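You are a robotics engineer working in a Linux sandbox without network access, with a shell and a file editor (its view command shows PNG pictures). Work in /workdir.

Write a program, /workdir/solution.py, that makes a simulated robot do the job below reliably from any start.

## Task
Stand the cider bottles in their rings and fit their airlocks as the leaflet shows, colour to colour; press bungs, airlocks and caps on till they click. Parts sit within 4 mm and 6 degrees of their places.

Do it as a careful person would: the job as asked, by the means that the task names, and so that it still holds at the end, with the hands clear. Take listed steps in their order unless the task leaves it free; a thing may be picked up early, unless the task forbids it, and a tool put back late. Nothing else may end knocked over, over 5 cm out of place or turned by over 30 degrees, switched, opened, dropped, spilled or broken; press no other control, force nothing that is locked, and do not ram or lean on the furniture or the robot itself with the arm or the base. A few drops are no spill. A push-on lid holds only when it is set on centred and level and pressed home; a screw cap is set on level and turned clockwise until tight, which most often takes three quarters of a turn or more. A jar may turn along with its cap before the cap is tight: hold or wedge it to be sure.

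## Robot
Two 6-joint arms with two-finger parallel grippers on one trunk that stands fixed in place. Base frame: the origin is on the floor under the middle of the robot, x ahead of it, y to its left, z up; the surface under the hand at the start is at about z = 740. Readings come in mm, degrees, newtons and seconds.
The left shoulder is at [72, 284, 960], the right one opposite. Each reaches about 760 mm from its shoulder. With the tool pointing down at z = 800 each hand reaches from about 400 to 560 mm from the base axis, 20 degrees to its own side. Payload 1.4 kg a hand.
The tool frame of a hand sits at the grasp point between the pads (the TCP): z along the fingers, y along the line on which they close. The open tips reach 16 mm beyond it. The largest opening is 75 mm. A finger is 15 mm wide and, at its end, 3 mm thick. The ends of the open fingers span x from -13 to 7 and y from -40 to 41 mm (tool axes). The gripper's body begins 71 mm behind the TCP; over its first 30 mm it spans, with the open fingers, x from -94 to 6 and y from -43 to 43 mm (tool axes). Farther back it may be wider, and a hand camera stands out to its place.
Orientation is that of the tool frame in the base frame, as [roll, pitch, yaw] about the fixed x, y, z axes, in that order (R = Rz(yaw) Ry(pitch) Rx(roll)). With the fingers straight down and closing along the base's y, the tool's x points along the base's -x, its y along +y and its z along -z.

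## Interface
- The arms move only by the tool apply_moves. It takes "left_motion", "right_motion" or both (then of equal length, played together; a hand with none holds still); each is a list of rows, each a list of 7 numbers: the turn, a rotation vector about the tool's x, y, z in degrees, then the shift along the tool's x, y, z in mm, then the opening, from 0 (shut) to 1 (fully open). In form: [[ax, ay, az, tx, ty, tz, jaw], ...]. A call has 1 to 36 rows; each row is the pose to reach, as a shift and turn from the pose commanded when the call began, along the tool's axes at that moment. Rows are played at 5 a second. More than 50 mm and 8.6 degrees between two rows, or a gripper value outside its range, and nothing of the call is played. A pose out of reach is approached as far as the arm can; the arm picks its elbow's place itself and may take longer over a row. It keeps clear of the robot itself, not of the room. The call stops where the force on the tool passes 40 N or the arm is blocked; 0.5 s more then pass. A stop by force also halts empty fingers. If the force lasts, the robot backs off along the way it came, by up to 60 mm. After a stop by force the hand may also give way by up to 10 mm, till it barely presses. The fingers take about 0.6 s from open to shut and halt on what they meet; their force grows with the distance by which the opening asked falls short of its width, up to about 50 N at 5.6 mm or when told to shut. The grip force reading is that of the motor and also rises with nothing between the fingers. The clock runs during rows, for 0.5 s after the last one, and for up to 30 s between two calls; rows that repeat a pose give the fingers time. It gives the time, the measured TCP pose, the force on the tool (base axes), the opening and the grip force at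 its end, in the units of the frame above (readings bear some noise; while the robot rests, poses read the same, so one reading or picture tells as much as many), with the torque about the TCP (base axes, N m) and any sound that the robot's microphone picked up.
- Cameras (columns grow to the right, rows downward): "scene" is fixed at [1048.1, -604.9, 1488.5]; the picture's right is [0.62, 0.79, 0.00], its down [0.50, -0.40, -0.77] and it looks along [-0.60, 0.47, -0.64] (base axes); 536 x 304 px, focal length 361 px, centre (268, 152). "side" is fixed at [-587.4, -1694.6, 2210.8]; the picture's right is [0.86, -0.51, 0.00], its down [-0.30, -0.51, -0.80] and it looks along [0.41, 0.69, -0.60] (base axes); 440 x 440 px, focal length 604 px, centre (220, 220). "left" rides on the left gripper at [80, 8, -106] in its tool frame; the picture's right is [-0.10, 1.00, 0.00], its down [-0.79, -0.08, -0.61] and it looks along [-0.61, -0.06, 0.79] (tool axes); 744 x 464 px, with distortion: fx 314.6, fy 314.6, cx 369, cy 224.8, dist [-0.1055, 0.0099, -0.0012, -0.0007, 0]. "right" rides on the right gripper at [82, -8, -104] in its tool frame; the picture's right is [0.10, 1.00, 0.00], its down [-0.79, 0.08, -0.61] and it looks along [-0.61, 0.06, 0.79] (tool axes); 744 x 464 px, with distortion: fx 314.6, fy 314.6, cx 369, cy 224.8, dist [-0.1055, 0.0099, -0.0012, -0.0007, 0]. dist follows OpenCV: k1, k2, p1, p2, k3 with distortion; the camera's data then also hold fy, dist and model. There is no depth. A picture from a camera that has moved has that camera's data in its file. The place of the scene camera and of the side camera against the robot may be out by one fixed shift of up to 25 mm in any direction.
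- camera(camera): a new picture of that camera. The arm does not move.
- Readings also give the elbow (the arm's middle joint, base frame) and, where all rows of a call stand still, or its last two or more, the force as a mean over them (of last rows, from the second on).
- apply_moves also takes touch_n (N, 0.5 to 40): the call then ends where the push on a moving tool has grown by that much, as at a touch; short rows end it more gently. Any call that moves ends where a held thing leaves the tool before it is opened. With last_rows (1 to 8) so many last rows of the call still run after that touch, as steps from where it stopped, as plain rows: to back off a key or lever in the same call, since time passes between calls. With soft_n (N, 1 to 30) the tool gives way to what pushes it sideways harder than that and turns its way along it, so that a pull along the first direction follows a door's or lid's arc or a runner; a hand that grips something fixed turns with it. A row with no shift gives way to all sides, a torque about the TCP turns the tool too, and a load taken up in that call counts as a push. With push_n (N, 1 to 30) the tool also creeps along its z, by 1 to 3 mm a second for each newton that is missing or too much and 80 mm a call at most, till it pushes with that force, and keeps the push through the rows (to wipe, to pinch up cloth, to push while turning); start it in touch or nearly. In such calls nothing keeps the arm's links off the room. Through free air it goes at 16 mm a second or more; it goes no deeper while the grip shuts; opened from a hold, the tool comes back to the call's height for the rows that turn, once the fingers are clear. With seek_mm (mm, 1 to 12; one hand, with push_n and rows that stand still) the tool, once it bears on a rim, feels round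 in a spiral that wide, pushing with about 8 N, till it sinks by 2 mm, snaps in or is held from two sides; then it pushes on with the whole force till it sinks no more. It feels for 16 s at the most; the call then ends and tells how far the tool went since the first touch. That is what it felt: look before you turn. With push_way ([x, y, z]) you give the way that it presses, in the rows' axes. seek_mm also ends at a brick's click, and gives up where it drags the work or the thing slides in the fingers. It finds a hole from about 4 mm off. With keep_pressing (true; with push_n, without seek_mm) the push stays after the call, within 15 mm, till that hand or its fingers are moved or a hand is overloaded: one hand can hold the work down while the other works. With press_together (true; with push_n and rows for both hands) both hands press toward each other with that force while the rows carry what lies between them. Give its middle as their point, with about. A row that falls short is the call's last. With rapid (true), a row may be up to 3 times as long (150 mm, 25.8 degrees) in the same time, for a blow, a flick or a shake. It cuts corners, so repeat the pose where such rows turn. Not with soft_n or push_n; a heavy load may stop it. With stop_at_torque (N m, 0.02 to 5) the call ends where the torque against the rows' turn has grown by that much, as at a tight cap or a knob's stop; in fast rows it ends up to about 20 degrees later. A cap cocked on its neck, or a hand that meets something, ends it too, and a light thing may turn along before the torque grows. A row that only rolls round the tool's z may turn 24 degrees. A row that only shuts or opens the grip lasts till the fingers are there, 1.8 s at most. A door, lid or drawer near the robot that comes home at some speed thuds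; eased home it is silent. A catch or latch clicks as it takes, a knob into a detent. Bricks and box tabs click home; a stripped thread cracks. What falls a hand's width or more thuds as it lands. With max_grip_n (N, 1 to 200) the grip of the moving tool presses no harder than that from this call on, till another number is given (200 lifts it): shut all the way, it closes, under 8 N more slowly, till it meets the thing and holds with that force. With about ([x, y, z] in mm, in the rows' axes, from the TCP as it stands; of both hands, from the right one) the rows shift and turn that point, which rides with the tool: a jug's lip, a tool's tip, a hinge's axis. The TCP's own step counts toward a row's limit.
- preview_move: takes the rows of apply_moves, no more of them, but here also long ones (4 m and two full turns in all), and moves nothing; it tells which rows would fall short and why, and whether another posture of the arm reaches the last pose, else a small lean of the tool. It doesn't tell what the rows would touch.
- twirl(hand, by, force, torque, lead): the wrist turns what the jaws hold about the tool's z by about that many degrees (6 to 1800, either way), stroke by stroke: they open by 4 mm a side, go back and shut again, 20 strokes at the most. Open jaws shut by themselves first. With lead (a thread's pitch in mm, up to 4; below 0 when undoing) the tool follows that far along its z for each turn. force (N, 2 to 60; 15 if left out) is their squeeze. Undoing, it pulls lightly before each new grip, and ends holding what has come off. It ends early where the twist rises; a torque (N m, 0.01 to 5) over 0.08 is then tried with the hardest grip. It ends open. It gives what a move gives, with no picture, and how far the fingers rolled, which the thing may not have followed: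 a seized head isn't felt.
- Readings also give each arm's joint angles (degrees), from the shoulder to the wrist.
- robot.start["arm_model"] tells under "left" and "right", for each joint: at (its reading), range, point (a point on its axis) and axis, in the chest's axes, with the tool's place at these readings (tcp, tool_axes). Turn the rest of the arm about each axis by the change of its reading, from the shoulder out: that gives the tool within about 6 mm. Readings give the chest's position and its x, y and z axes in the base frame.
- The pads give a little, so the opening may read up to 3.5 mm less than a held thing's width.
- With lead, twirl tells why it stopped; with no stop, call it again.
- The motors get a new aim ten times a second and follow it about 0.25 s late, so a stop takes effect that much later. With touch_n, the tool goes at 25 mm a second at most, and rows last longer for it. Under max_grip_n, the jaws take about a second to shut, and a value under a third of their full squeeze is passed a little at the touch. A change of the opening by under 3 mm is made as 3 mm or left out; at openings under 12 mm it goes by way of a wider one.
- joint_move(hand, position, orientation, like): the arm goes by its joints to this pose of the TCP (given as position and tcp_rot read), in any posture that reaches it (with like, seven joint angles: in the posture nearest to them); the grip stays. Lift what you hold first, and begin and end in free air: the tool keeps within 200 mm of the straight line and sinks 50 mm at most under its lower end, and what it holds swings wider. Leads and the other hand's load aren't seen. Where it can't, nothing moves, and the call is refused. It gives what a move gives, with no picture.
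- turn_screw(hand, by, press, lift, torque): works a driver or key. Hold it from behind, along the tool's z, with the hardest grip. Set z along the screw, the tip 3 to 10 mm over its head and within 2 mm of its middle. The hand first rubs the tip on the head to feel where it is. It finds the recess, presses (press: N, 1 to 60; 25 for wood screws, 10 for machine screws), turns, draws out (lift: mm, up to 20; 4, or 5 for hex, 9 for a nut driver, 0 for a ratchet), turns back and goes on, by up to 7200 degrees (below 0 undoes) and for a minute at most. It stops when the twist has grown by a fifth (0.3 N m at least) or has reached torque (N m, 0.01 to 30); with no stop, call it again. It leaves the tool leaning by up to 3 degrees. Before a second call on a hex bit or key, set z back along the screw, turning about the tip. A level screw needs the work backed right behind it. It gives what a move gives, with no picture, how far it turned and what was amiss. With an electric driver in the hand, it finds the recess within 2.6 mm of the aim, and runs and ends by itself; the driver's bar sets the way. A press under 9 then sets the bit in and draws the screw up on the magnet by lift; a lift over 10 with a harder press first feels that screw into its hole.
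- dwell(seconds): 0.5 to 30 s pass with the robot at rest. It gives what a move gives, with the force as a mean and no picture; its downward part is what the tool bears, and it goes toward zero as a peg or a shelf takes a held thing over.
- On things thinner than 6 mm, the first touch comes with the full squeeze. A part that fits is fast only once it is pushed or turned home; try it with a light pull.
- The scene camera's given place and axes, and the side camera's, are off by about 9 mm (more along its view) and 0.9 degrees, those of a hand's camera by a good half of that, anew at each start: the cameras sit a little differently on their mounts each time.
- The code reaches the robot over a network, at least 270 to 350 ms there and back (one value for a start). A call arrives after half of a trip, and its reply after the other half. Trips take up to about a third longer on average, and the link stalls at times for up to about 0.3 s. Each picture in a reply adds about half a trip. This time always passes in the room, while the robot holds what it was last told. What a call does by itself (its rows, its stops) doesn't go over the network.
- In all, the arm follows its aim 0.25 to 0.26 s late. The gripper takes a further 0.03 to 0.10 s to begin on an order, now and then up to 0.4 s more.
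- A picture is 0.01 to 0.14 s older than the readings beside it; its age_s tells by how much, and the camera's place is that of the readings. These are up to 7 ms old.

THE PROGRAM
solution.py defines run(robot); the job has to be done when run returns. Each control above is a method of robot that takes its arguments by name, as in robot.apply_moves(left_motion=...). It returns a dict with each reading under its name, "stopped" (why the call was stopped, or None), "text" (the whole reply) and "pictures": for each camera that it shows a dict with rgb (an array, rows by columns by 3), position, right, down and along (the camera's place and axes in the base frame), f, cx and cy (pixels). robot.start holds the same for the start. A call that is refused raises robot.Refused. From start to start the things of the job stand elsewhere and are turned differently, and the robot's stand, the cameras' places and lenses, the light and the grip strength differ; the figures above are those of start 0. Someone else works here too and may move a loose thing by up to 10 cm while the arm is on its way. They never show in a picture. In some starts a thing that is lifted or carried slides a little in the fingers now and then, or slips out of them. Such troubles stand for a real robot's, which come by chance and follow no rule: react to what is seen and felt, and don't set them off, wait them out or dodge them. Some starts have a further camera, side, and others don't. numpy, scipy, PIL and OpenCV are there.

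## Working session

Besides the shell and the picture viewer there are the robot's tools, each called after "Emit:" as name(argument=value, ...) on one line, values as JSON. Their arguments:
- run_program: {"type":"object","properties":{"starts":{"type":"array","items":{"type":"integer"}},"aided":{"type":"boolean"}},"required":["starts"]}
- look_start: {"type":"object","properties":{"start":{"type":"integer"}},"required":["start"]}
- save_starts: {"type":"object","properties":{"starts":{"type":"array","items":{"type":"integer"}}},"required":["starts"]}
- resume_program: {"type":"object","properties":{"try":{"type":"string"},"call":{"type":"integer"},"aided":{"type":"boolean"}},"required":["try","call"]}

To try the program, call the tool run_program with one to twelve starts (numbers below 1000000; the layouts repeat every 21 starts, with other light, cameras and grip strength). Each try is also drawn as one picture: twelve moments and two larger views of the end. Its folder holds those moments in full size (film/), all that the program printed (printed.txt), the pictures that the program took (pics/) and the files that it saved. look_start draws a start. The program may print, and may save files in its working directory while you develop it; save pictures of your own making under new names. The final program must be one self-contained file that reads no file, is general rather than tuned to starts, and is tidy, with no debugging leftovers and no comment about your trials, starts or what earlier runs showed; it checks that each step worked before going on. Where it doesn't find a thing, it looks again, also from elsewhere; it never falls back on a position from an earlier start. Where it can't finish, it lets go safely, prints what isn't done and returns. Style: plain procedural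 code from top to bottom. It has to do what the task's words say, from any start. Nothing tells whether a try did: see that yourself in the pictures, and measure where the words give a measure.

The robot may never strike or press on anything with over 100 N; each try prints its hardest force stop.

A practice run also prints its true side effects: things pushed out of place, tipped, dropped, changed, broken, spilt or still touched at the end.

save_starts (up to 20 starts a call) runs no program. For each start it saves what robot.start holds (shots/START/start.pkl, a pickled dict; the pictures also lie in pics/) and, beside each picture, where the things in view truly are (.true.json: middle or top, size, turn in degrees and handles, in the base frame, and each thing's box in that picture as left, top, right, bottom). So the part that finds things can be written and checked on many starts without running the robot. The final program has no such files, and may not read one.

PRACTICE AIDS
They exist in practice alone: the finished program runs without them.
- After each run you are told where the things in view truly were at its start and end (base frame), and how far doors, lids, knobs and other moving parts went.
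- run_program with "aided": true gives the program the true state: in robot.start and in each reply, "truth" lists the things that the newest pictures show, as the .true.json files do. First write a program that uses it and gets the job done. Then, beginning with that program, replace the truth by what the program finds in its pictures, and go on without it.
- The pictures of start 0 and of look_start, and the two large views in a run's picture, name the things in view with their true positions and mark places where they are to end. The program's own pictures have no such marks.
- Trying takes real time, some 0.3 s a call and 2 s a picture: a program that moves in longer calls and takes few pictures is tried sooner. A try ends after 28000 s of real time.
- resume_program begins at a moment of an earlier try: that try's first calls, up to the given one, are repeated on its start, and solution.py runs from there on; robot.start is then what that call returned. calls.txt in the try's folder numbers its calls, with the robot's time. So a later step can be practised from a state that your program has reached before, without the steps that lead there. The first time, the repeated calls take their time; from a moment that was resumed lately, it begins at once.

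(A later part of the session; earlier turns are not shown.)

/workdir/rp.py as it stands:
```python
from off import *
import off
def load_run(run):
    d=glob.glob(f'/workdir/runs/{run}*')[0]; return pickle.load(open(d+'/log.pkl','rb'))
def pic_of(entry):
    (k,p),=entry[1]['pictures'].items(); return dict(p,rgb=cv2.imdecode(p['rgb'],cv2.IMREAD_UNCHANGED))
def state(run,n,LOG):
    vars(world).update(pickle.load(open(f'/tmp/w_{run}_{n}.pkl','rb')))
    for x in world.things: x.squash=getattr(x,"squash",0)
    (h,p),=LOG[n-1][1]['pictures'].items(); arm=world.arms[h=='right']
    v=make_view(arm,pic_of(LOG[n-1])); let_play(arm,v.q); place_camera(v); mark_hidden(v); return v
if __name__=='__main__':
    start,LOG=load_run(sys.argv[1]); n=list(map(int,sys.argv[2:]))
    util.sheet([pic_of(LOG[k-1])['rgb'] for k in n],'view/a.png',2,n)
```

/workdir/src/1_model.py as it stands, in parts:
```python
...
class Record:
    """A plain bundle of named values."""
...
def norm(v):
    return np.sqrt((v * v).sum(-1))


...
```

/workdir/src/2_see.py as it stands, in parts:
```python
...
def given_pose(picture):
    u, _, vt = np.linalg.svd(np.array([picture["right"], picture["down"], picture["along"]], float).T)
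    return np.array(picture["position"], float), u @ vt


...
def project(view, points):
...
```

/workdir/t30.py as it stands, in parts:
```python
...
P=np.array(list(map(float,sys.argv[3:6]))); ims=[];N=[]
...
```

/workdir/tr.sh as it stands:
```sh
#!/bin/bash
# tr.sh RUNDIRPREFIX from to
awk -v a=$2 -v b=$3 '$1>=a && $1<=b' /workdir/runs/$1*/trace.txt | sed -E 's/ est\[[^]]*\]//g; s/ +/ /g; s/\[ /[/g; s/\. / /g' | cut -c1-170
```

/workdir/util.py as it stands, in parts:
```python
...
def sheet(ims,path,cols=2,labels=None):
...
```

Emit:
run_program(starts=[22,39,43,60,44,45,49], aided=true)

```text
start 22: the program ran to its end; ended at 176 s after 70 calls; force stops 0; side effects: none; picture: runs/027_start22/film.png
truly, at the start (base frame, mm): red trial bottle middle [383.0, 270.0, 812.0], turned 114.0 degrees; airlock float middle [385.0, 109.0, 762.0], turned 156.0 degrees; green trial bottle middle [633.0, 67.0, 812.0], turned -15.0 degrees; airlock float middle [437.0, -283.0, 762.0], turned 41.0 degrees; blue trial bottle middle [666.0, 365.0, 812.0], turned 40.0 degrees; airlock float middle [503.0, -267.0, 762.0], turned 58.0 degrees; red bung middle [576.0, -28.0, 753.0], turned -114.0 degrees; red airlock middle [452.0, -200.0, 757.0], turned -46.0 degrees; red airlock cap middle [372.0, -11.0, 747.0], turned -5.0 degrees; green bung middle [728.0, -132.0, 753.0], turned -27.0 degrees; green airlock middle [400.0, -365.0, 757.0], turned 130.0 degrees; green airlock cap middle [285.0, -328.0, 747.0], turned 9.0 degrees; blue bung middle [694.0, -278.0, 753.0], turned -174.0 degrees; blue airlock middle [339.0, -335.0, 757.0], turned -46.0 degrees; blue airlock cap middle [672.0, -54.0, 747.0], turned 130.0 degrees
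truly, at the end (base frame, mm): red trial bottle middle [383.0, 270.0, 812.0], turned 114.0 degrees; airlock float middle [385.0, 109.0, 762.0], turned 156.0 degrees; green trial bottle middle [633.0, 67.0, 812.0], turned -15.0 degrees; airlock float middle [437.0, -283.0, 762.0], turned 41.0 degrees; blue trial bottle middle [666.0, 365.0, 812.0], turned 40.0 degrees; airlock float middle [503.0, -267.0, 762.0], turned 58.0 degrees; red bung middle [576.0, -28.0, 753.0], turned -114.0 degrees; red airlock middle [452.0, -200.0, 757.0], turned -46.0 degrees; red airlock cap middle [372.0, -11.0, 747.0], turned -5.0 degrees; green bung middle [715.0, -142.0, 754.0], turned -53.0 degrees; green airlock middle [400.0, -365.0, 757.0], turned 130.0 degrees; green airlock cap middle [285.0, -328.0, 747.0], turned 9.0 degrees; blue bung middle [694.0, -278.0, 753.0], turned -174.0 degrees; blue airlock middle [339.0, -335.0, 757.0], turned -46.0 degrees; blue airlock cap middle [672.0, -54.0, 747.0], turned 130.0 degrees; airlock rack middle [610.0, -200.0, 755.0], turned -90.0 degrees
green bung: it is not where it was
calls 70 pics 31 t 175 cpu 18

start 39: the program ran to its end; ended at 147 s after 62 calls; force stops 0; side effects: none; picture: runs/027_start39/film.png
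truly, at the start (base frame, mm): red trial bottle middle [401.0, 384.0, 812.0], turned 25.0 degrees; airlock float middle [664.0, -67.0, 762.0], turned -143.0 degrees; green trial bottle middle [539.0, 309.0, 812.0], turned 108.0 degrees; airlock float middle [518.0, -112.0, 762.0], turned -142.0 degrees; blue trial bottle middle [390.0, 160.0, 812.0], turned -61.0 degrees; airlock float middle [276.0, -287.0, 762.0], turned -173.0 degrees; red bung middle [569.0, -361.0, 753.0], turned 17.0 degrees; red airlock middle [515.0, -422.0, 757.0], turned -15.0 degrees; red airlock cap middle [748.0, -91.0, 747.0], turned -9.0 degrees; green bung middle [464.0, -206.0, 753.0], turned 49.0 degrees; green airlock middle [587.0, 106.0, 757.0], turned -54.0 degrees; green airlock cap middle [589.0, -9.0, 747.0], turned 171.0 degrees; blue bung middle [630.0, -332.0, 753.0], turned 129.0 degrees; blue airlock middle [428.0, -434.0, 757.0], turned -48.0 degrees; blue airlock cap middle [378.0, -227.0, 747.0], turned -43.0 degrees; airlock rack middle [610.0, -200.0, 755.0], turned -90.0 degrees
truly, at the end (base frame, mm): red trial bottle middle [401.0, 384.0, 812.0], turned 25.0 degrees; airlock float middle [664.0, -67.0, 762.0], turned -143.0 degrees; green trial bottle middle [539.0, 309.0, 812.0], turned 108.0 degrees; airlock float middle [518.0, -112.0, 762.0], turned -142.0 degrees; blue trial bottle middle [390.0, 160.0, 812.0], turned -61.0 degrees; airlock float middle [276.0, -287.0, 762.0], turned -173.0 degrees; red bung middle [569.0, -361.0, 753.0], turned 17.0 degrees; red airlock middle [515.0, -422.0, 757.0], turned -15.0 degrees; red airlock cap middle [299.0, 46.0, 747.0], turned 21.0 degrees; green bung middle [464.0, -206.0, 753.0], turned 49.0 degrees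; green airlock middle [587.0, 106.0, 757.0], turned -54.0 degrees; green airlock cap middle [589.0, -9.0, 747.0], turned 171.0 degrees; blue bung middle [630.0, -332.0, 753.0], turned 129.0 degrees; blue airlock middle [428.0, -434.0, 757.0], turned -48.0 degrees; blue airlock cap middle [378.0, -227.0, 747.0], turned -43.0 degrees; airlock rack middle [610.0, -200.0, 755.0], turned -90.0 degrees
calls 62 pics 24 t 147 cpu 23

start 43: the program ran to its end; ended at 125 s after 55 calls; force stops 0; side effects: none; picture: runs/027_start43/film.png
truly, at the start (base frame, mm): red trial bottle middle [383.0, 270.0, 812.0], turned 114.0 degrees; airlock float middle [385.0, 109.0, 762.0], turned 156.0 degrees; green trial bottle middle [633.0, 67.0, 812.0], turned -15.0 degrees; airlock float middle [437.0, -283.0, 762.0], turned 41.0 degrees; blue trial bottle middle [666.0, 365.0, 812.0], turned 40.0 degrees; airlock float middle [503.0, -267.0, 762.0], turned 58.0 degrees; red bung middle [576.0, -28.0, 753.0], turned -114.0 degrees; red airlock middle [452.0, -200.0, 757.0], turned -46.0 degrees; red airlock cap middle [372.0, -11.0, 747.0], turned -5.0 degrees; green bung middle [728.0, -132.0, 753.0], turned -27.0 degrees; green airlock middle [400.0, -365.0, 757.0], turned 130.0 degrees; green airlock cap middle [285.0, -328.0, 747.0], turned 9.0 degrees; blue bung middle [694.0, -278.0, 753.0], turned -174.0 degrees; blue airlock middle [339.0, -335.0, 757.0], turned -46.0 degrees; blue airlock cap middle [672.0, -54.0, 747.0], turned 130.0 degrees; airlock rack middle [610.0, -200.0, 755.0], turned -90.0 degrees
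truly, at the end (base frame, mm): red trial bottle middle [383.0, 270.0, 812.0], turned 114.0 degrees; airlock float middle [385.0, 109.0, 762.0], turned 156.0 degrees; green trial bottle middle [633.0, 67.0, 812.0], turned -15.0 degrees; airlock float middle [437.0, -283.0, 762.0], turned 41.0 degrees; blue trial bottle middle [666.0, 365.0, 812.0], turned 40.0 degrees; airlock float middle [503.0, -267.0, 762.0], turned 58.0 degrees; red bung middle [576.0, -28.0, 753.0], turned -114.0 degrees; red airlock middle [452.0, -200.0, 757.0], turned -46.0 degrees; red airlock cap middle [372.0, -11.0, 747.0], turned -5.0 degrees; green bung middle [711.0, -132.0, 754.0], turned -37.0 degrees; green airlock middle [400.0, -365.0, 757.0], turned 130.0 degrees; green airlock cap middle [285.0, -328.0, 747.0], turned 9.0 degrees; blue bung middle [694.0, -278.0, 753.0], turned -174.0 degrees; blue airlock middle [339.0, -335.0, 757.0], turned -46.0 degrees; blue airlock cap middle [672.0, -54.0, 747.0], turned 130.0 degrees; airlock rack middle [610.0, -200.0, 755.0], turned -90.0 degrees
green bung: it did not come along
green bung: it is not where it was
green bung: it has moved
calls 55 pics 25 t 124 cpu 15

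start 60: the program ran to its end; ended at 171 s after 74 calls; force stops 0; side effects: none; picture: runs/027_start60/film.png
truly, at the start (base frame, mm): red trial bottle middle [401.0, 384.0, 812.0], turned 25.0 degrees; airlock float middle [664.0, -67.0, 762.0], turned -143.0 degrees; green trial bottle middle [539.0, 309.0, 812.0], turned 108.0 degrees; airlock float middle [518.0, -112.0, 762.0], turned -142.0 degrees; blue trial bottle middle [390.0, 160.0, 812.0], turned -61.0 degrees; airlock float middle [276.0, -287.0, 762.0], turned -173.0 degrees; red bung middle [569.0, -361.0, 753.0], turned 17.0 degrees; red airlock middle [515.0, -422.0, 757.0], turned -15.0 degrees; red airlock cap middle [748.0, -91.0, 747.0], turned -9.0 degrees; green bung middle [464.0, -206.0, 753.0], turned 49.0 degrees; green airlock middle [587.0, 106.0, 757.0], turned -54.0 degrees; green airlock cap middle [589.0, -9.0, 747.0], turned 171.0 degrees; blue bung middle [630.0, -332.0, 753.0], turned 129.0 degrees; blue airlock middle [428.0, -434.0, 757.0], turned -48.0 degrees; blue airlock cap middle [378.0, -227.0, 747.0], turned -43.0 degrees; airlock rack middle [610.0, -200.0, 755.0], turned -90.0 degrees
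truly, at the end (base frame, mm): red trial bottle middle [401.0, 384.0, 812.0], turned 25.0 degrees; airlock float middle [664.0, -67.0, 762.0], turned -143.0 degrees; green trial bottle middle [539.0, 309.0, 812.0], turned 108.0 degrees; airlock float middle [518.0, -112.0, 762.0], turned -142.0 degrees; blue trial bottle middle [390.0, 160.0, 812.0], turned -61.0 degrees; airlock float middle [276.0, -287.0, 762.0], turned -173.0 degrees; red bung middle [569.0, -361.0, 753.0], turned 17.0 degrees; red airlock middle [515.0, -422.0, 757.0], turned -15.0 degrees; red airlock cap middle [301.0, 31.0, 747.0], turned 18.0 degrees; green bung middle [464.0, -206.0, 753.0], turned 49.0 degrees; green airlock middle [587.0, 106.0, 757.0], turned -54.0 degrees; green airlock cap middle [589.0, -9.0, 747.0], turned 171.0 degrees; blue bung middle [630.0, -332.0, 753.0], turned 129.0 degrees; blue airlock middle [428.0, -434.0, 757.0], turned -48.0 degrees; blue airlock cap middle [378.0, -227.0, 747.0], turned -43.0 degrees; airlock rack middle [609.0, -200.0, 755.0], turned -90.0 degrees
calls 74 pics 26 t 171 cpu 22

start 44: the program ran to its end; ended at 171 s after 71 calls; force stops 0; side effects: none; picture: runs/027_start44/film.png
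truly, at the start (base frame, mm): red trial bottle middle [652.0, 566.0, 812.0], turned 3.0 degrees; airlock float middle [710.0, 194.0, 762.0], turned 17.0 degrees; green trial bottle middle [315.0, 297.0, 812.0], turned -94.0 degrees; airlock float middle [415.0, 122.0, 762.0], turned -8.0 degrees; blue trial bottle middle [375.0, 572.0, 812.0], turned -60.0 degrees; airlock float middle [585.0, 269.0, 762.0], turned -3.0 degrees; red bung middle [609.0, -137.0, 753.0], turned -59.0 degrees; red airlock middle [635.0, 155.0, 757.0], turned -158.0 degrees; red airlock cap middle [327.0, 11.0, 747.0], turned 59.0 degrees; green bung middle [443.0, -168.0, 753.0], turned -64.0 degrees; green airlock middle [638.0, -220.0, 757.0], turned -63.0 degrees; green airlock cap middle [320.0, 140.0, 747.0], turned -121.0 degrees; blue bung middle [489.0, -104.0, 753.0], turned 65.0 degrees; blue airlock middle [409.0, 203.0, 757.0], turned -126.0 degrees; blue airlock cap middle [645.0, 331.0, 747.0], turned 136.0 degrees; airlock rack middle [610.0, 0.0, 755.0], turned -90.0 degrees
truly, at the end (base frame, mm): red trial bottle middle [652.0, 566.0, 812.0], turned 3.0 degrees; airlock float middle [710.0, 194.0, 762.0], turned 17.0 degrees; green trial bottle middle [315.0, 297.0, 812.0], turned -94.0 degrees; airlock float middle [415.0, 122.0, 762.0], turned -8.0 degrees; blue trial bottle middle [375.0, 572.0, 812.0], turned -60.0 degrees; airlock float middle [585.0, 269.0, 762.0], turned -3.0 degrees; red bung middle [609.0, -137.0, 753.0], turned -59.0 degrees; red airlock middle [635.0, 155.0, 757.0], turned -158.0 degrees; red airlock cap middle [327.0, 11.0, 747.0], turned 59.0 degrees; green bung middle [443.0, -168.0, 753.0], turned -64.0 degrees; green airlock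 middle [638.0, -220.0, 757.0], turned -63.0 degrees; green airlock cap middle [320.0, 140.0, 747.0], turned -121.0 degrees; blue bung middle [489.0, -104.0, 753.0], turned 65.0 degrees; blue airlock middle [409.0, 203.0, 757.0], turned -126.0 degrees; blue airlock cap middle [645.0, 331.0, 747.0], turned 136.0 degrees; airlock rack middle [610.0, 0.0, 755.0], turned -90.0 degrees
white float: it is not where it was
Traceback (most recent call last):
  File "solution.py", line 2065, in run
    try: _run(robot)
         ~~~~^^^^^^^
  File "solution.py", line 2092, in _run
    az = heading(-sign * t.pose[1][:, 2]); _say("END", sign)
                         ~~~~~~^^^
TypeError: 'NoneType' object is not subscriptable

calls 71 pics 34 t 170 cpu 21

start 45: the program ran to its end; ended at 166 s after 64 calls; force stops 0; side effects: none; picture: runs/027_start45/film.png
truly, at the start (base frame, mm): red trial bottle middle [318.0, 293.0, 812.0], turned 141.0 degrees; airlock float middle [376.0, -337.0, 762.0], turned -30.0 degrees; green trial bottle middle [598.0, 430.0, 812.0], turned -20.0 degrees; airlock float middle [379.0, 189.0, 762.0], turned -4.0 degrees; blue trial bottle middle [440.0, 383.0, 812.0], turned 132.0 degrees; airlock float middle [368.0, -383.0, 762.0], turned 164.0 degrees; red bung middle [713.0, -319.0, 753.0], turned -15.0 degrees; red airlock middle [475.0, -441.0, 757.0], turned -128.0 degrees; red airlock cap middle [547.0, -342.0, 747.0], turned -136.0 degrees; green bung middle [625.0, -393.0, 753.0], turned 76.0 degrees; green airlock middle [637.0, 56.0, 757.0], turned 70.0 degrees; green airlock cap middle [314.0, -169.0, 747.0], turned -105.0 degrees; blue bung middle [369.0, -33.0, 753.0], turned -147.0 degrees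; blue airlock middle [707.0, -170.0, 757.0], turned -88.0 degrees; blue airlock cap middle [666.0, -63.0, 747.0], turned -104.0 degrees
truly, at the end (base frame, mm): red trial bottle middle [318.0, 293.0, 812.0], turned 141.0 degrees; airlock float middle [376.0, -337.0, 762.0], turned -30.0 degrees; green trial bottle middle [598.0, 430.0, 812.0], turned -20.0 degrees; airlock float middle [317.0, 61.0, 751.0], turned -139.0 degrees; blue trial bottle middle [440.0, 383.0, 812.0], turned 132.0 degrees; airlock float middle [368.0, -383.0, 762.0], turned 164.0 degrees; red bung middle [713.0, -319.0, 753.0], turned -15.0 degrees; red airlock middle [475.0, -441.0, 757.0], turned -128.0 degrees; red airlock cap middle [547.0, -342.0, 747.0], turned -136.0 degrees; green bung middle [625.0, -393.0, 753.0], turned 76.0 degrees; green airlock middle [637.0, 56.0, 757.0], turned 70.0 degrees; green airlock cap middle [314.0, -169.0, 747.0], turned -105.0 degrees; blue bung middle [369.0, -33.0, 753.0], turned -147.0 degrees; blue airlock middle [707.0, -170.0, 757.0], turned -88.0 degrees; blue airlock cap middle [666.0, -63.0, 747.0], turned -104.0 degrees
ght_tilt(g.held[1][:, 2]) + 180) < 54), t)
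    ~~~~~~~^^^^^^^^^^^^^^^^^^^^^^^^^^^^^^^^^^^^^^^^^^^^^^^^^^^^^^^^^^^^^^^^^^^^^^^^^^^^^^^^^^^^^^^^^^^^^^
  File "solution.py", line 1963, in attempt
    step(thing)
    ~~~~^^^^^^^
  File "solution.py", line 2094, in <lambda>
    attempt(lambda t: _lay(t, (180,), lambda g: -34 < wrap(upright_tilt(g.held[1][:, 2]) + 180) < 54), t)
                      ~~~~^^^^^^^^^^^^^^^^^^^^^^^^^^^^^^^^^^^^^^^^^^^^^^^^^^^^^^^^^^^^^^^^^^^^^^^^^^^
  File "solution.py", line 2073, in _lay
    g = first_open(thing, opts, scene(thing)); pick(thing, g)
                                               ~~~~^^^^^^^^^^
  File "solution.py", line 2040, in g
    if not after: _say(name, *[_name(x) for x in a], a[1].info.round() if name == "pick" else "")
                                                     ^^^^^^^^^
AttributeError: 'NoneType' object has no attribute 'info'

calls 64 pics 24 t 165 cpu 21

start 49: the program ran to its end; ended at 160 s after 63 calls; force stops 0; side effects: none; picture: runs/027_start49/film.png
truly, at the start (base frame, mm): red trial bottle middle [254.0, 376.0, 812.0], turned 31.0 degrees; airlock float middle [604.0, -92.0, 762.0], turned -86.0 degrees; green trial bottle middle [430.0, 594.0, 812.0], turned -20.0 degrees; airlock float middle [556.0, 168.0, 762.0], turned 19.0 degrees; blue trial bottle middle [586.0, 613.0, 812.0], turned -75.0 degrees; airlock float middle [474.0, 174.0, 762.0], turned 59.0 degrees; red bung middle [401.0, -42.0, 753.0], turned 84.0 degrees; red airlock middle [432.0, 13.0, 757.0], turned -82.0 degrees; red airlock cap middle [628.0, -162.0, 747.0], turned 27.0 degrees; green bung middle [543.0, -220.0, 753.0], turned 33.0 degrees; green airlock middle [612.0, -4.0, 757.0], turned -33.0 degrees; green airlock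 cap middle [341.0, 30.0, 747.0], turned -33.0 degrees; blue bung middle [688.0, -75.0, 753.0], turned 176.0 degrees; blue airlock middle [642.0, 153.0, 757.0], turned 104.0 degrees; blue airlock cap middle [580.0, 283.0, 747.0], turned 23.0 degrees; airlock rack middle [547.0, 46.0, 755.0], turned -86.0 degrees
truly, at the end (base frame, mm): red trial bottle middle [254.0, 376.0, 812.0], turned 31.0 degrees; airlock float middle [604.0, -92.0, 762.0], turned -86.0 degrees; green trial bottle middle [430.0, 594.0, 812.0], turned -20.0 degrees; airlock float middle [364.0, 137.0, 751.0], turned -132.0 degrees; blue trial bottle middle [586.0, 613.0, 812.0], turned -75.0 degrees; airlock float middle [474.0, 174.0, 762.0], turned 59.0 degrees; red bung middle [401.0, -42.0, 753.0], turned 84.0 degrees; red airlock middle [432.0, 13.0, 757.0], turned -82.0 degrees; red airlock cap middle [628.0, -162.0, 747.0], turned 27.0 degrees; green bung middle [543.0, -220.0, 753.0], turned 33.0 degrees; green airlock middle [612.0, -4.0, 757.0], turned -33.0 degrees; green airlock cap middle [341.0, 30.0, 747.0], turned -33.0 degrees; blue bung middle [688.0, -75.0, 753.0], turned 176.0 degrees; blue airlock middle [642.0, 153.0, 757.0], turned 104.0 degrees; blue airlock cap middle [580.0, 283.0, 747.0], turned 23.0 degrees; airlock rack middle [547.0, 46.0, 755.0], turned -86.0 degrees
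ght_tilt(g.held[1][:, 2]) + 180) < 54), t)
    ~~~~~~~^^^^^^^^^^^^^^^^^^^^^^^^^^^^^^^^^^^^^^^^^^^^^^^^^^^^^^^^^^^^^^^^^^^^^^^^^^^^^^^^^^^^^^^^^^^^^^
  File "solution.py", line 1963, in attempt
    step(thing)
    ~~~~^^^^^^^
  File "solution.py", line 2094, in <lambda>
    attempt(lambda t: _lay(t, (180,), lambda g: -34 < wrap(upright_tilt(g.held[1][:, 2]) + 180) < 54), t)
                      ~~~~^^^^^^^^^^^^^^^^^^^^^^^^^^^^^^^^^^^^^^^^^^^^^^^^^^^^^^^^^^^^^^^^^^^^^^^^^^^
  File "solution.py", line 2073, in _lay
    g = first_open(thing, opts, scene(thing)); pick(thing, g)
                                               ~~~~^^^^^^^^^^
  File "solution.py", line 2040, in g
    if not after: _say(name, *[_name(x) for x in a], a[1].info.round() if name == "pick" else "")
                                                     ^^^^^^^^^
AttributeError: 'NoneType' object has no attribute 'info'

calls 63 pics 24 t 159 cpu 19
```

```bash
cd /workdir && for s in 22 39 43 60 44 45 49; do echo "== $s"; ./tr.sh 027_start$s 37 200 | grep -v "^ *3[0-9] .* locate \|settle\|set_jaws" | cut -c1-120; done
```

```text
== 22
 38 80.7 tow bun-g right 
 40 98.5 look bun-g[1.00 n59 s2.0] t0 err[-0.7 2 -0.6] t0
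 45 109.9 locate bun-g None true[[715.0, -142.0, 754.0]]
 45 109.9 look bun-g UNSEEN[0.80 n43 s0.8] t0 err[-36.1 -0.4 -1.6] t63
 45 109.9 search bun-g 
 50 122.4 locate bun-g None true[[715.0, -142.0, 754.0]]
 52 128.3 locate bun-g None true[[715.0, -142.0, 754.0]]
 56 136.6 locate bun-g None true[[715.0, -142.0, 754.0]]
 64 163.8 locate bun-g 0.85 t68 err[-0.3 2.5 -0.3] t63
 64 163.8 pick bun-g [18 46 -10 -15 20 34 0.]
 66 169.7 locate bun-g None true[[715.0, -142.0, 754.0]]
 66 169.7 look bun-g UNSEEN[0.97 n64 s2.0] t68 err[-0.3 2.5 -0.3] t63
 66 169.7 PRINT green bung: it is not where it was
 66 169.7 recover 
 66 169.7 search bun-g 
 70 175.3 locate bun-g 0.98 t111 err[-9 -2.7 3.3] t63
== 39
 37 75.4 tow cap-r right 
 39 97.0 look cap-r[1.00 n77 s1.4] t0 err[-0.4 -0.4 0.1] t0
 44 108.4 look cap-r[1.00 n66 s1.8] t0 err[0.2 -1.4 0.2] t0
 44 108.4 pick cap-r [27 44 0 0 11 40 10.]
 47 116.1 look cap-r[1.00 n72 s0.4] t0 err[0.2 -1.8 0.2] t0
 49 118.9 locate rac-y None true[[610.0, -200.0, 755.0]]
 49 118.9 locate flo-w None true[[664.0, -67.0, 762.0], [518.0, -112.0, 762.0], [276.0, -287.0, 762.0]]
 49 118.9 look cap-r[0.63 n48 s1.3] t0 err[0.2 -1.4 0.1] t0
 53 127.3 put_down right 
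 54 127.3 look cap-r[0.99 n78 s1.2] t1 err[1 -0.3 -0.5] t0
 58 140.0 locate cap-g None true[[589.0, -9.0, 747.0]]
 58 140.0 locate air-g None true[[587.0, 106.0, 757.0]]
 58 140.0 look cap-r[0.94 n74 s0.7] t1 err[0.7 0.7 -0.8] t2
== 43
 37 76.0 tow bun-g right 
 39 92.7 look bun-g[1.00 n63 s0.8] t0 err[1.5 0.1 -0.5] t0
 44 103.8 locate bun-g 0.83 t78 err[2.4 1.2 2.1] t63
 44 103.8 look bun-g[0.83 n59 s2.5] t78 err[2.4 1.2 2.1] t63
 44 103.8 PRINT green bung: it did not come along
 44 103.8 recover 
 44 103.8 pick bun-g [1 50 0 0 20 34 0.]
 47 111.8 locate bun-g None true[[711.0, -132.0, 754.0]]
 47 111.8 look bun-g UNSEEN[0.76 n54 s1.5] t78 err[2.4 1.2 2 ] t63
 47 111.8 PRINT green bung: it is not where it was
 47 111.8 recover 
 47 111.8 search bun-g 
 51 117.4 locate bun-g None true[[711.0, -132.0, 754.0]]
 53 121.2 locate bun-g 0.93 t73 err[6.8 1.8 -1.4] t63
 53 121.2 pick bun-g [15 50 0 0 20 34 0.]
 55 124.3 look bun-g[0.63 n47 s1.3] t76 err[8.5 2.6 -0.4] t63
 55 124.3 PRINT green bung: it has moved
 55 124.3 recover 
== 60
 37 77.9 tow cap-r right 
 39 98.2 look cap-r[1.00 n62 s0.8] t1 err[0.6 -2.6 0.3] t0
 47 112.8 look cap-r[1.00 n71 s4.4] t1 err[-0.8 -3.7 0.4] t0
 47 112.8 tow cap-r right 
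 49 115.5 look cap-r[1.00 n66 s1.6] t0 err[-0.5 -3.8 0.4] t0
 54 127.0 look cap-r[1.00 n65 s1.9] t0 err[-0.1 -3.5 0.4] t0
 54 127.0 pick cap-r [26 42 0 0 11 40 0.]
 58 138.0 look cap-r[1.00 n71 s0.8] t0 err[0.4 -4 0.4] t0
 60 140.7 locate rac-y None true[[609.0, -200.0, 755.0]]
 60 140.7 look cap-r[0.60 n45 s0.7] t0 err[0.7 -3.8 0.5] t0
 65 150.5 put_down right 
 66 150.5 look cap-r[1.00 n78 s1.5] t1 err[0.4 -2 -0.3] t1
 70 163.4 locate cap-g None true[[589.0, -9.0, 747.0]]
 70 163.4 locate air-g None true[[587.0, 106.0, 757.0]]
 70 163.4 look cap-r[0.99 n77 s0.5] t1 err[0.6 2.2 -1.2] t2
== 44
 51 121.4 locate flo-w None true[[710.0, 194.0, 762.0], [415.0, 122.0, 762.0], [585.0, 269.0, 762.0]]
 66 159.7 locate flo-w 1.0 t0 err[-0.1 -3.2 1.2] t0
 66 159.7 pick flo-w [-4 46 0 0 33 22 0.]
 69 167.5 locate cap-b None true[[645.0, 331.0, 747.0]]
 69 167.5 locate air-r None true[[635.0, 155.0, 757.0]]
 69 167.5 locate rac-y None true[[610.0, 0.0, 755.0]]
 69 167.5 look flo-w[0.80 n66 s1.1] t0 err[-1.2 -2 0.1] t0
 71 170.2 locate cap-b None true[[645.0, 331.0, 747.0]]
 71 170.2 locate rac-y None true[[610.0, 0.0, 755.0]]
 71 170.2 locate flo-w None true[[710.0, 194.0, 762.0], [415.0, 122.0, 762.0], [585.0, 269.0, 762.0]]
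 71 170.2 look flo-w UNSEEN[0.40 n33 s2.4] t0 err[-1.6 -2.2 0.2] t0
 71 170.2 PRINT white float: it is not where it was
 71 170.2 recover 
== 45
 37 78.8 pick flo-w [57 46 0 0 33 22 0.]
 39 102.2 look flo-w[1.00 n87 s2.3] t0 err[-0.8 -0.4 -0 ] t0
 41 105.0 look flo-w[0.97 n87 s2.5] t0 err[0.1 -0.1 -0.3] t0
 46 115.1 put_down right 
 47 115.1 look flo-w[0.89 n80 s1.2] t1 err[-0.4 -0.3 -0 ] t0
 50 126.2 look flo-w[0.77 n69 s3.0] t76 err[-0.3 -0.8 -2.7] t73
 55 134.9 END 1
 59 147.6 look flo-w[0.98 n58 s1.9] t88 err[0.2 -1.4 0.1] t89
 59 147.6 END -1
 64 165.2 look flo-w[0.88 n50 s2.2] t89 err[-0.5 -0.6 -0.7] t89
== 49
 37 76.4 pick flo-w [63 46 0 0 33 22 0.]
 39 95.0 look flo-w[0.68 n54 s0.9] t0 err[2 -1.7 0.1] t0
 41 97.7 look flo-w[0.54 n49 s0.6] t0 err[2.2 -1.8 0.1] t0
 46 107.5 put_down right 
 47 107.5 locate air-b 0.88 t90 err[6.4 8.6 -4.2] t90
 47 107.5 locate flo-w None true[[604.0, -92.0, 762.0], [549.0, 167.0, 797.0], [474.0, 174.0, 762.0]]
 47 107.5 look flo-w[0.84 n76 s1.4] t3 err[5.6 8 -2.3] t0
 51 120.8 locate air-b 0.86 t85 err[0.3 -0.6 1.9] t90
 51 120.8 look flo-w[0.94 n85 s1.8] t72 err[1.7 1 -0.9] t71
 55 128.3 END 1
 59 142.9 locate bot-g 0.89 t0 err[8.8 -5.3 0.2] t0
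 59 142.9 locate cap-b 1.0 t0 err[1.2 -7.6 -0 ] t0
 59 142.9 locate flo-w 1.0 t0 err[1.3 -1.7 -0.6] t0
 59 142.9 look flo-w[1.00 n55 s1.6] t88 err[1.9 -0.8 -0 ] t89
 59 142.9 END -1
 63 159.3 locate cap-b 0.96 t0 err[0 -0.5 -0.1] t0
 63 159.3 locate air-b 0.91 t95 err[2.2 -2.5 -1.4] t90
 63 159.3 look flo-w[0.91 n49 s2.5] t89 err[1.5 -0 -0.3] t89
```

```bash
cd /workdir && cat t30.py | head -20; cat > t31.py <<'EOF'
"""t31.py RUN:n:x,y,z ... zoomed crops round a point (given camera pose), no replay needed"""
from rp import *
ims=[];logs={}
for a in sys.argv[1:]:
    run,n,pt=a.split(':'); n=int(n); LOG=logs.get(run) or load_run(run)[1]; logs[run]=LOG
    pic=pic_of(LOG[n-1]); v=Record(lens=pic,camera=given_pose(pic)); P=np.array(eval(pt),float)
    u,w=project(v,P[None])[0].astype(int); h=int(np.clip(55*315/norm(P-v.camera[0]),30,150))
    im=cv2.copyMakeBorder(pic['rgb'],200,200,200,200,0)[w+200-h:w+200+h,u+200-h:u+200+h]
    ims.append(cv2.resize(im,(300,300),interpolation=cv2.INTER_CUBIC))
util.sheet(ims,'view/a.png',min(4,len(ims)))
EOF
python t31.py 027_start45:59:317,61,751 027_start45:64:317,61,751 027_start49:59:364,137,751 027_start49:63:364,137,751 027_start44:69:585,269,762 027_start44:71:585,269,762 027_start49:39:556,168,762 027_start49:41:556,168,762
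```

```text
"""t30.py RUN state_n x y z from to: crops round a point in all pictures from..to"""
from rp import *
run=sys.argv[1]; start,LOG=load_run(run); vars(world).update(pickle.load(open(f'/tmp/w_{run}_{sys.argv[2]}.pkl','rb')))
P=np.array(list(map(float,sys.argv[3:6]))); ims=[];N=[]
for n in range(int(sys.argv[6]),int(sys.argv[7])+1):
    if LOG[n-1][1]['pictures']:
        (h,p),=LOG[n-1][1]['pictures'].items(); v=make_view(world.arms[h=='right'],pic_of(LOG[n-1])); u=project(v,P); d=norm(P-v.camera[0])
        if in_front(v,P[None]) and 0<u[0]<744 and 0<u[1]<464 and d<520:
            r=int(60*314/d); im=cv2.getRectSubPix(v.lens['rgb'],(2*r,2*r),tuple(u.tolist())); ims.append(cv2.resize(im,(200,200),interpolation=cv2.INTER_CUBIC)); N.append(f'{n} {d:.0f}')
util.sheet(ims[:24],'view/a.png',8,N[:24])
```

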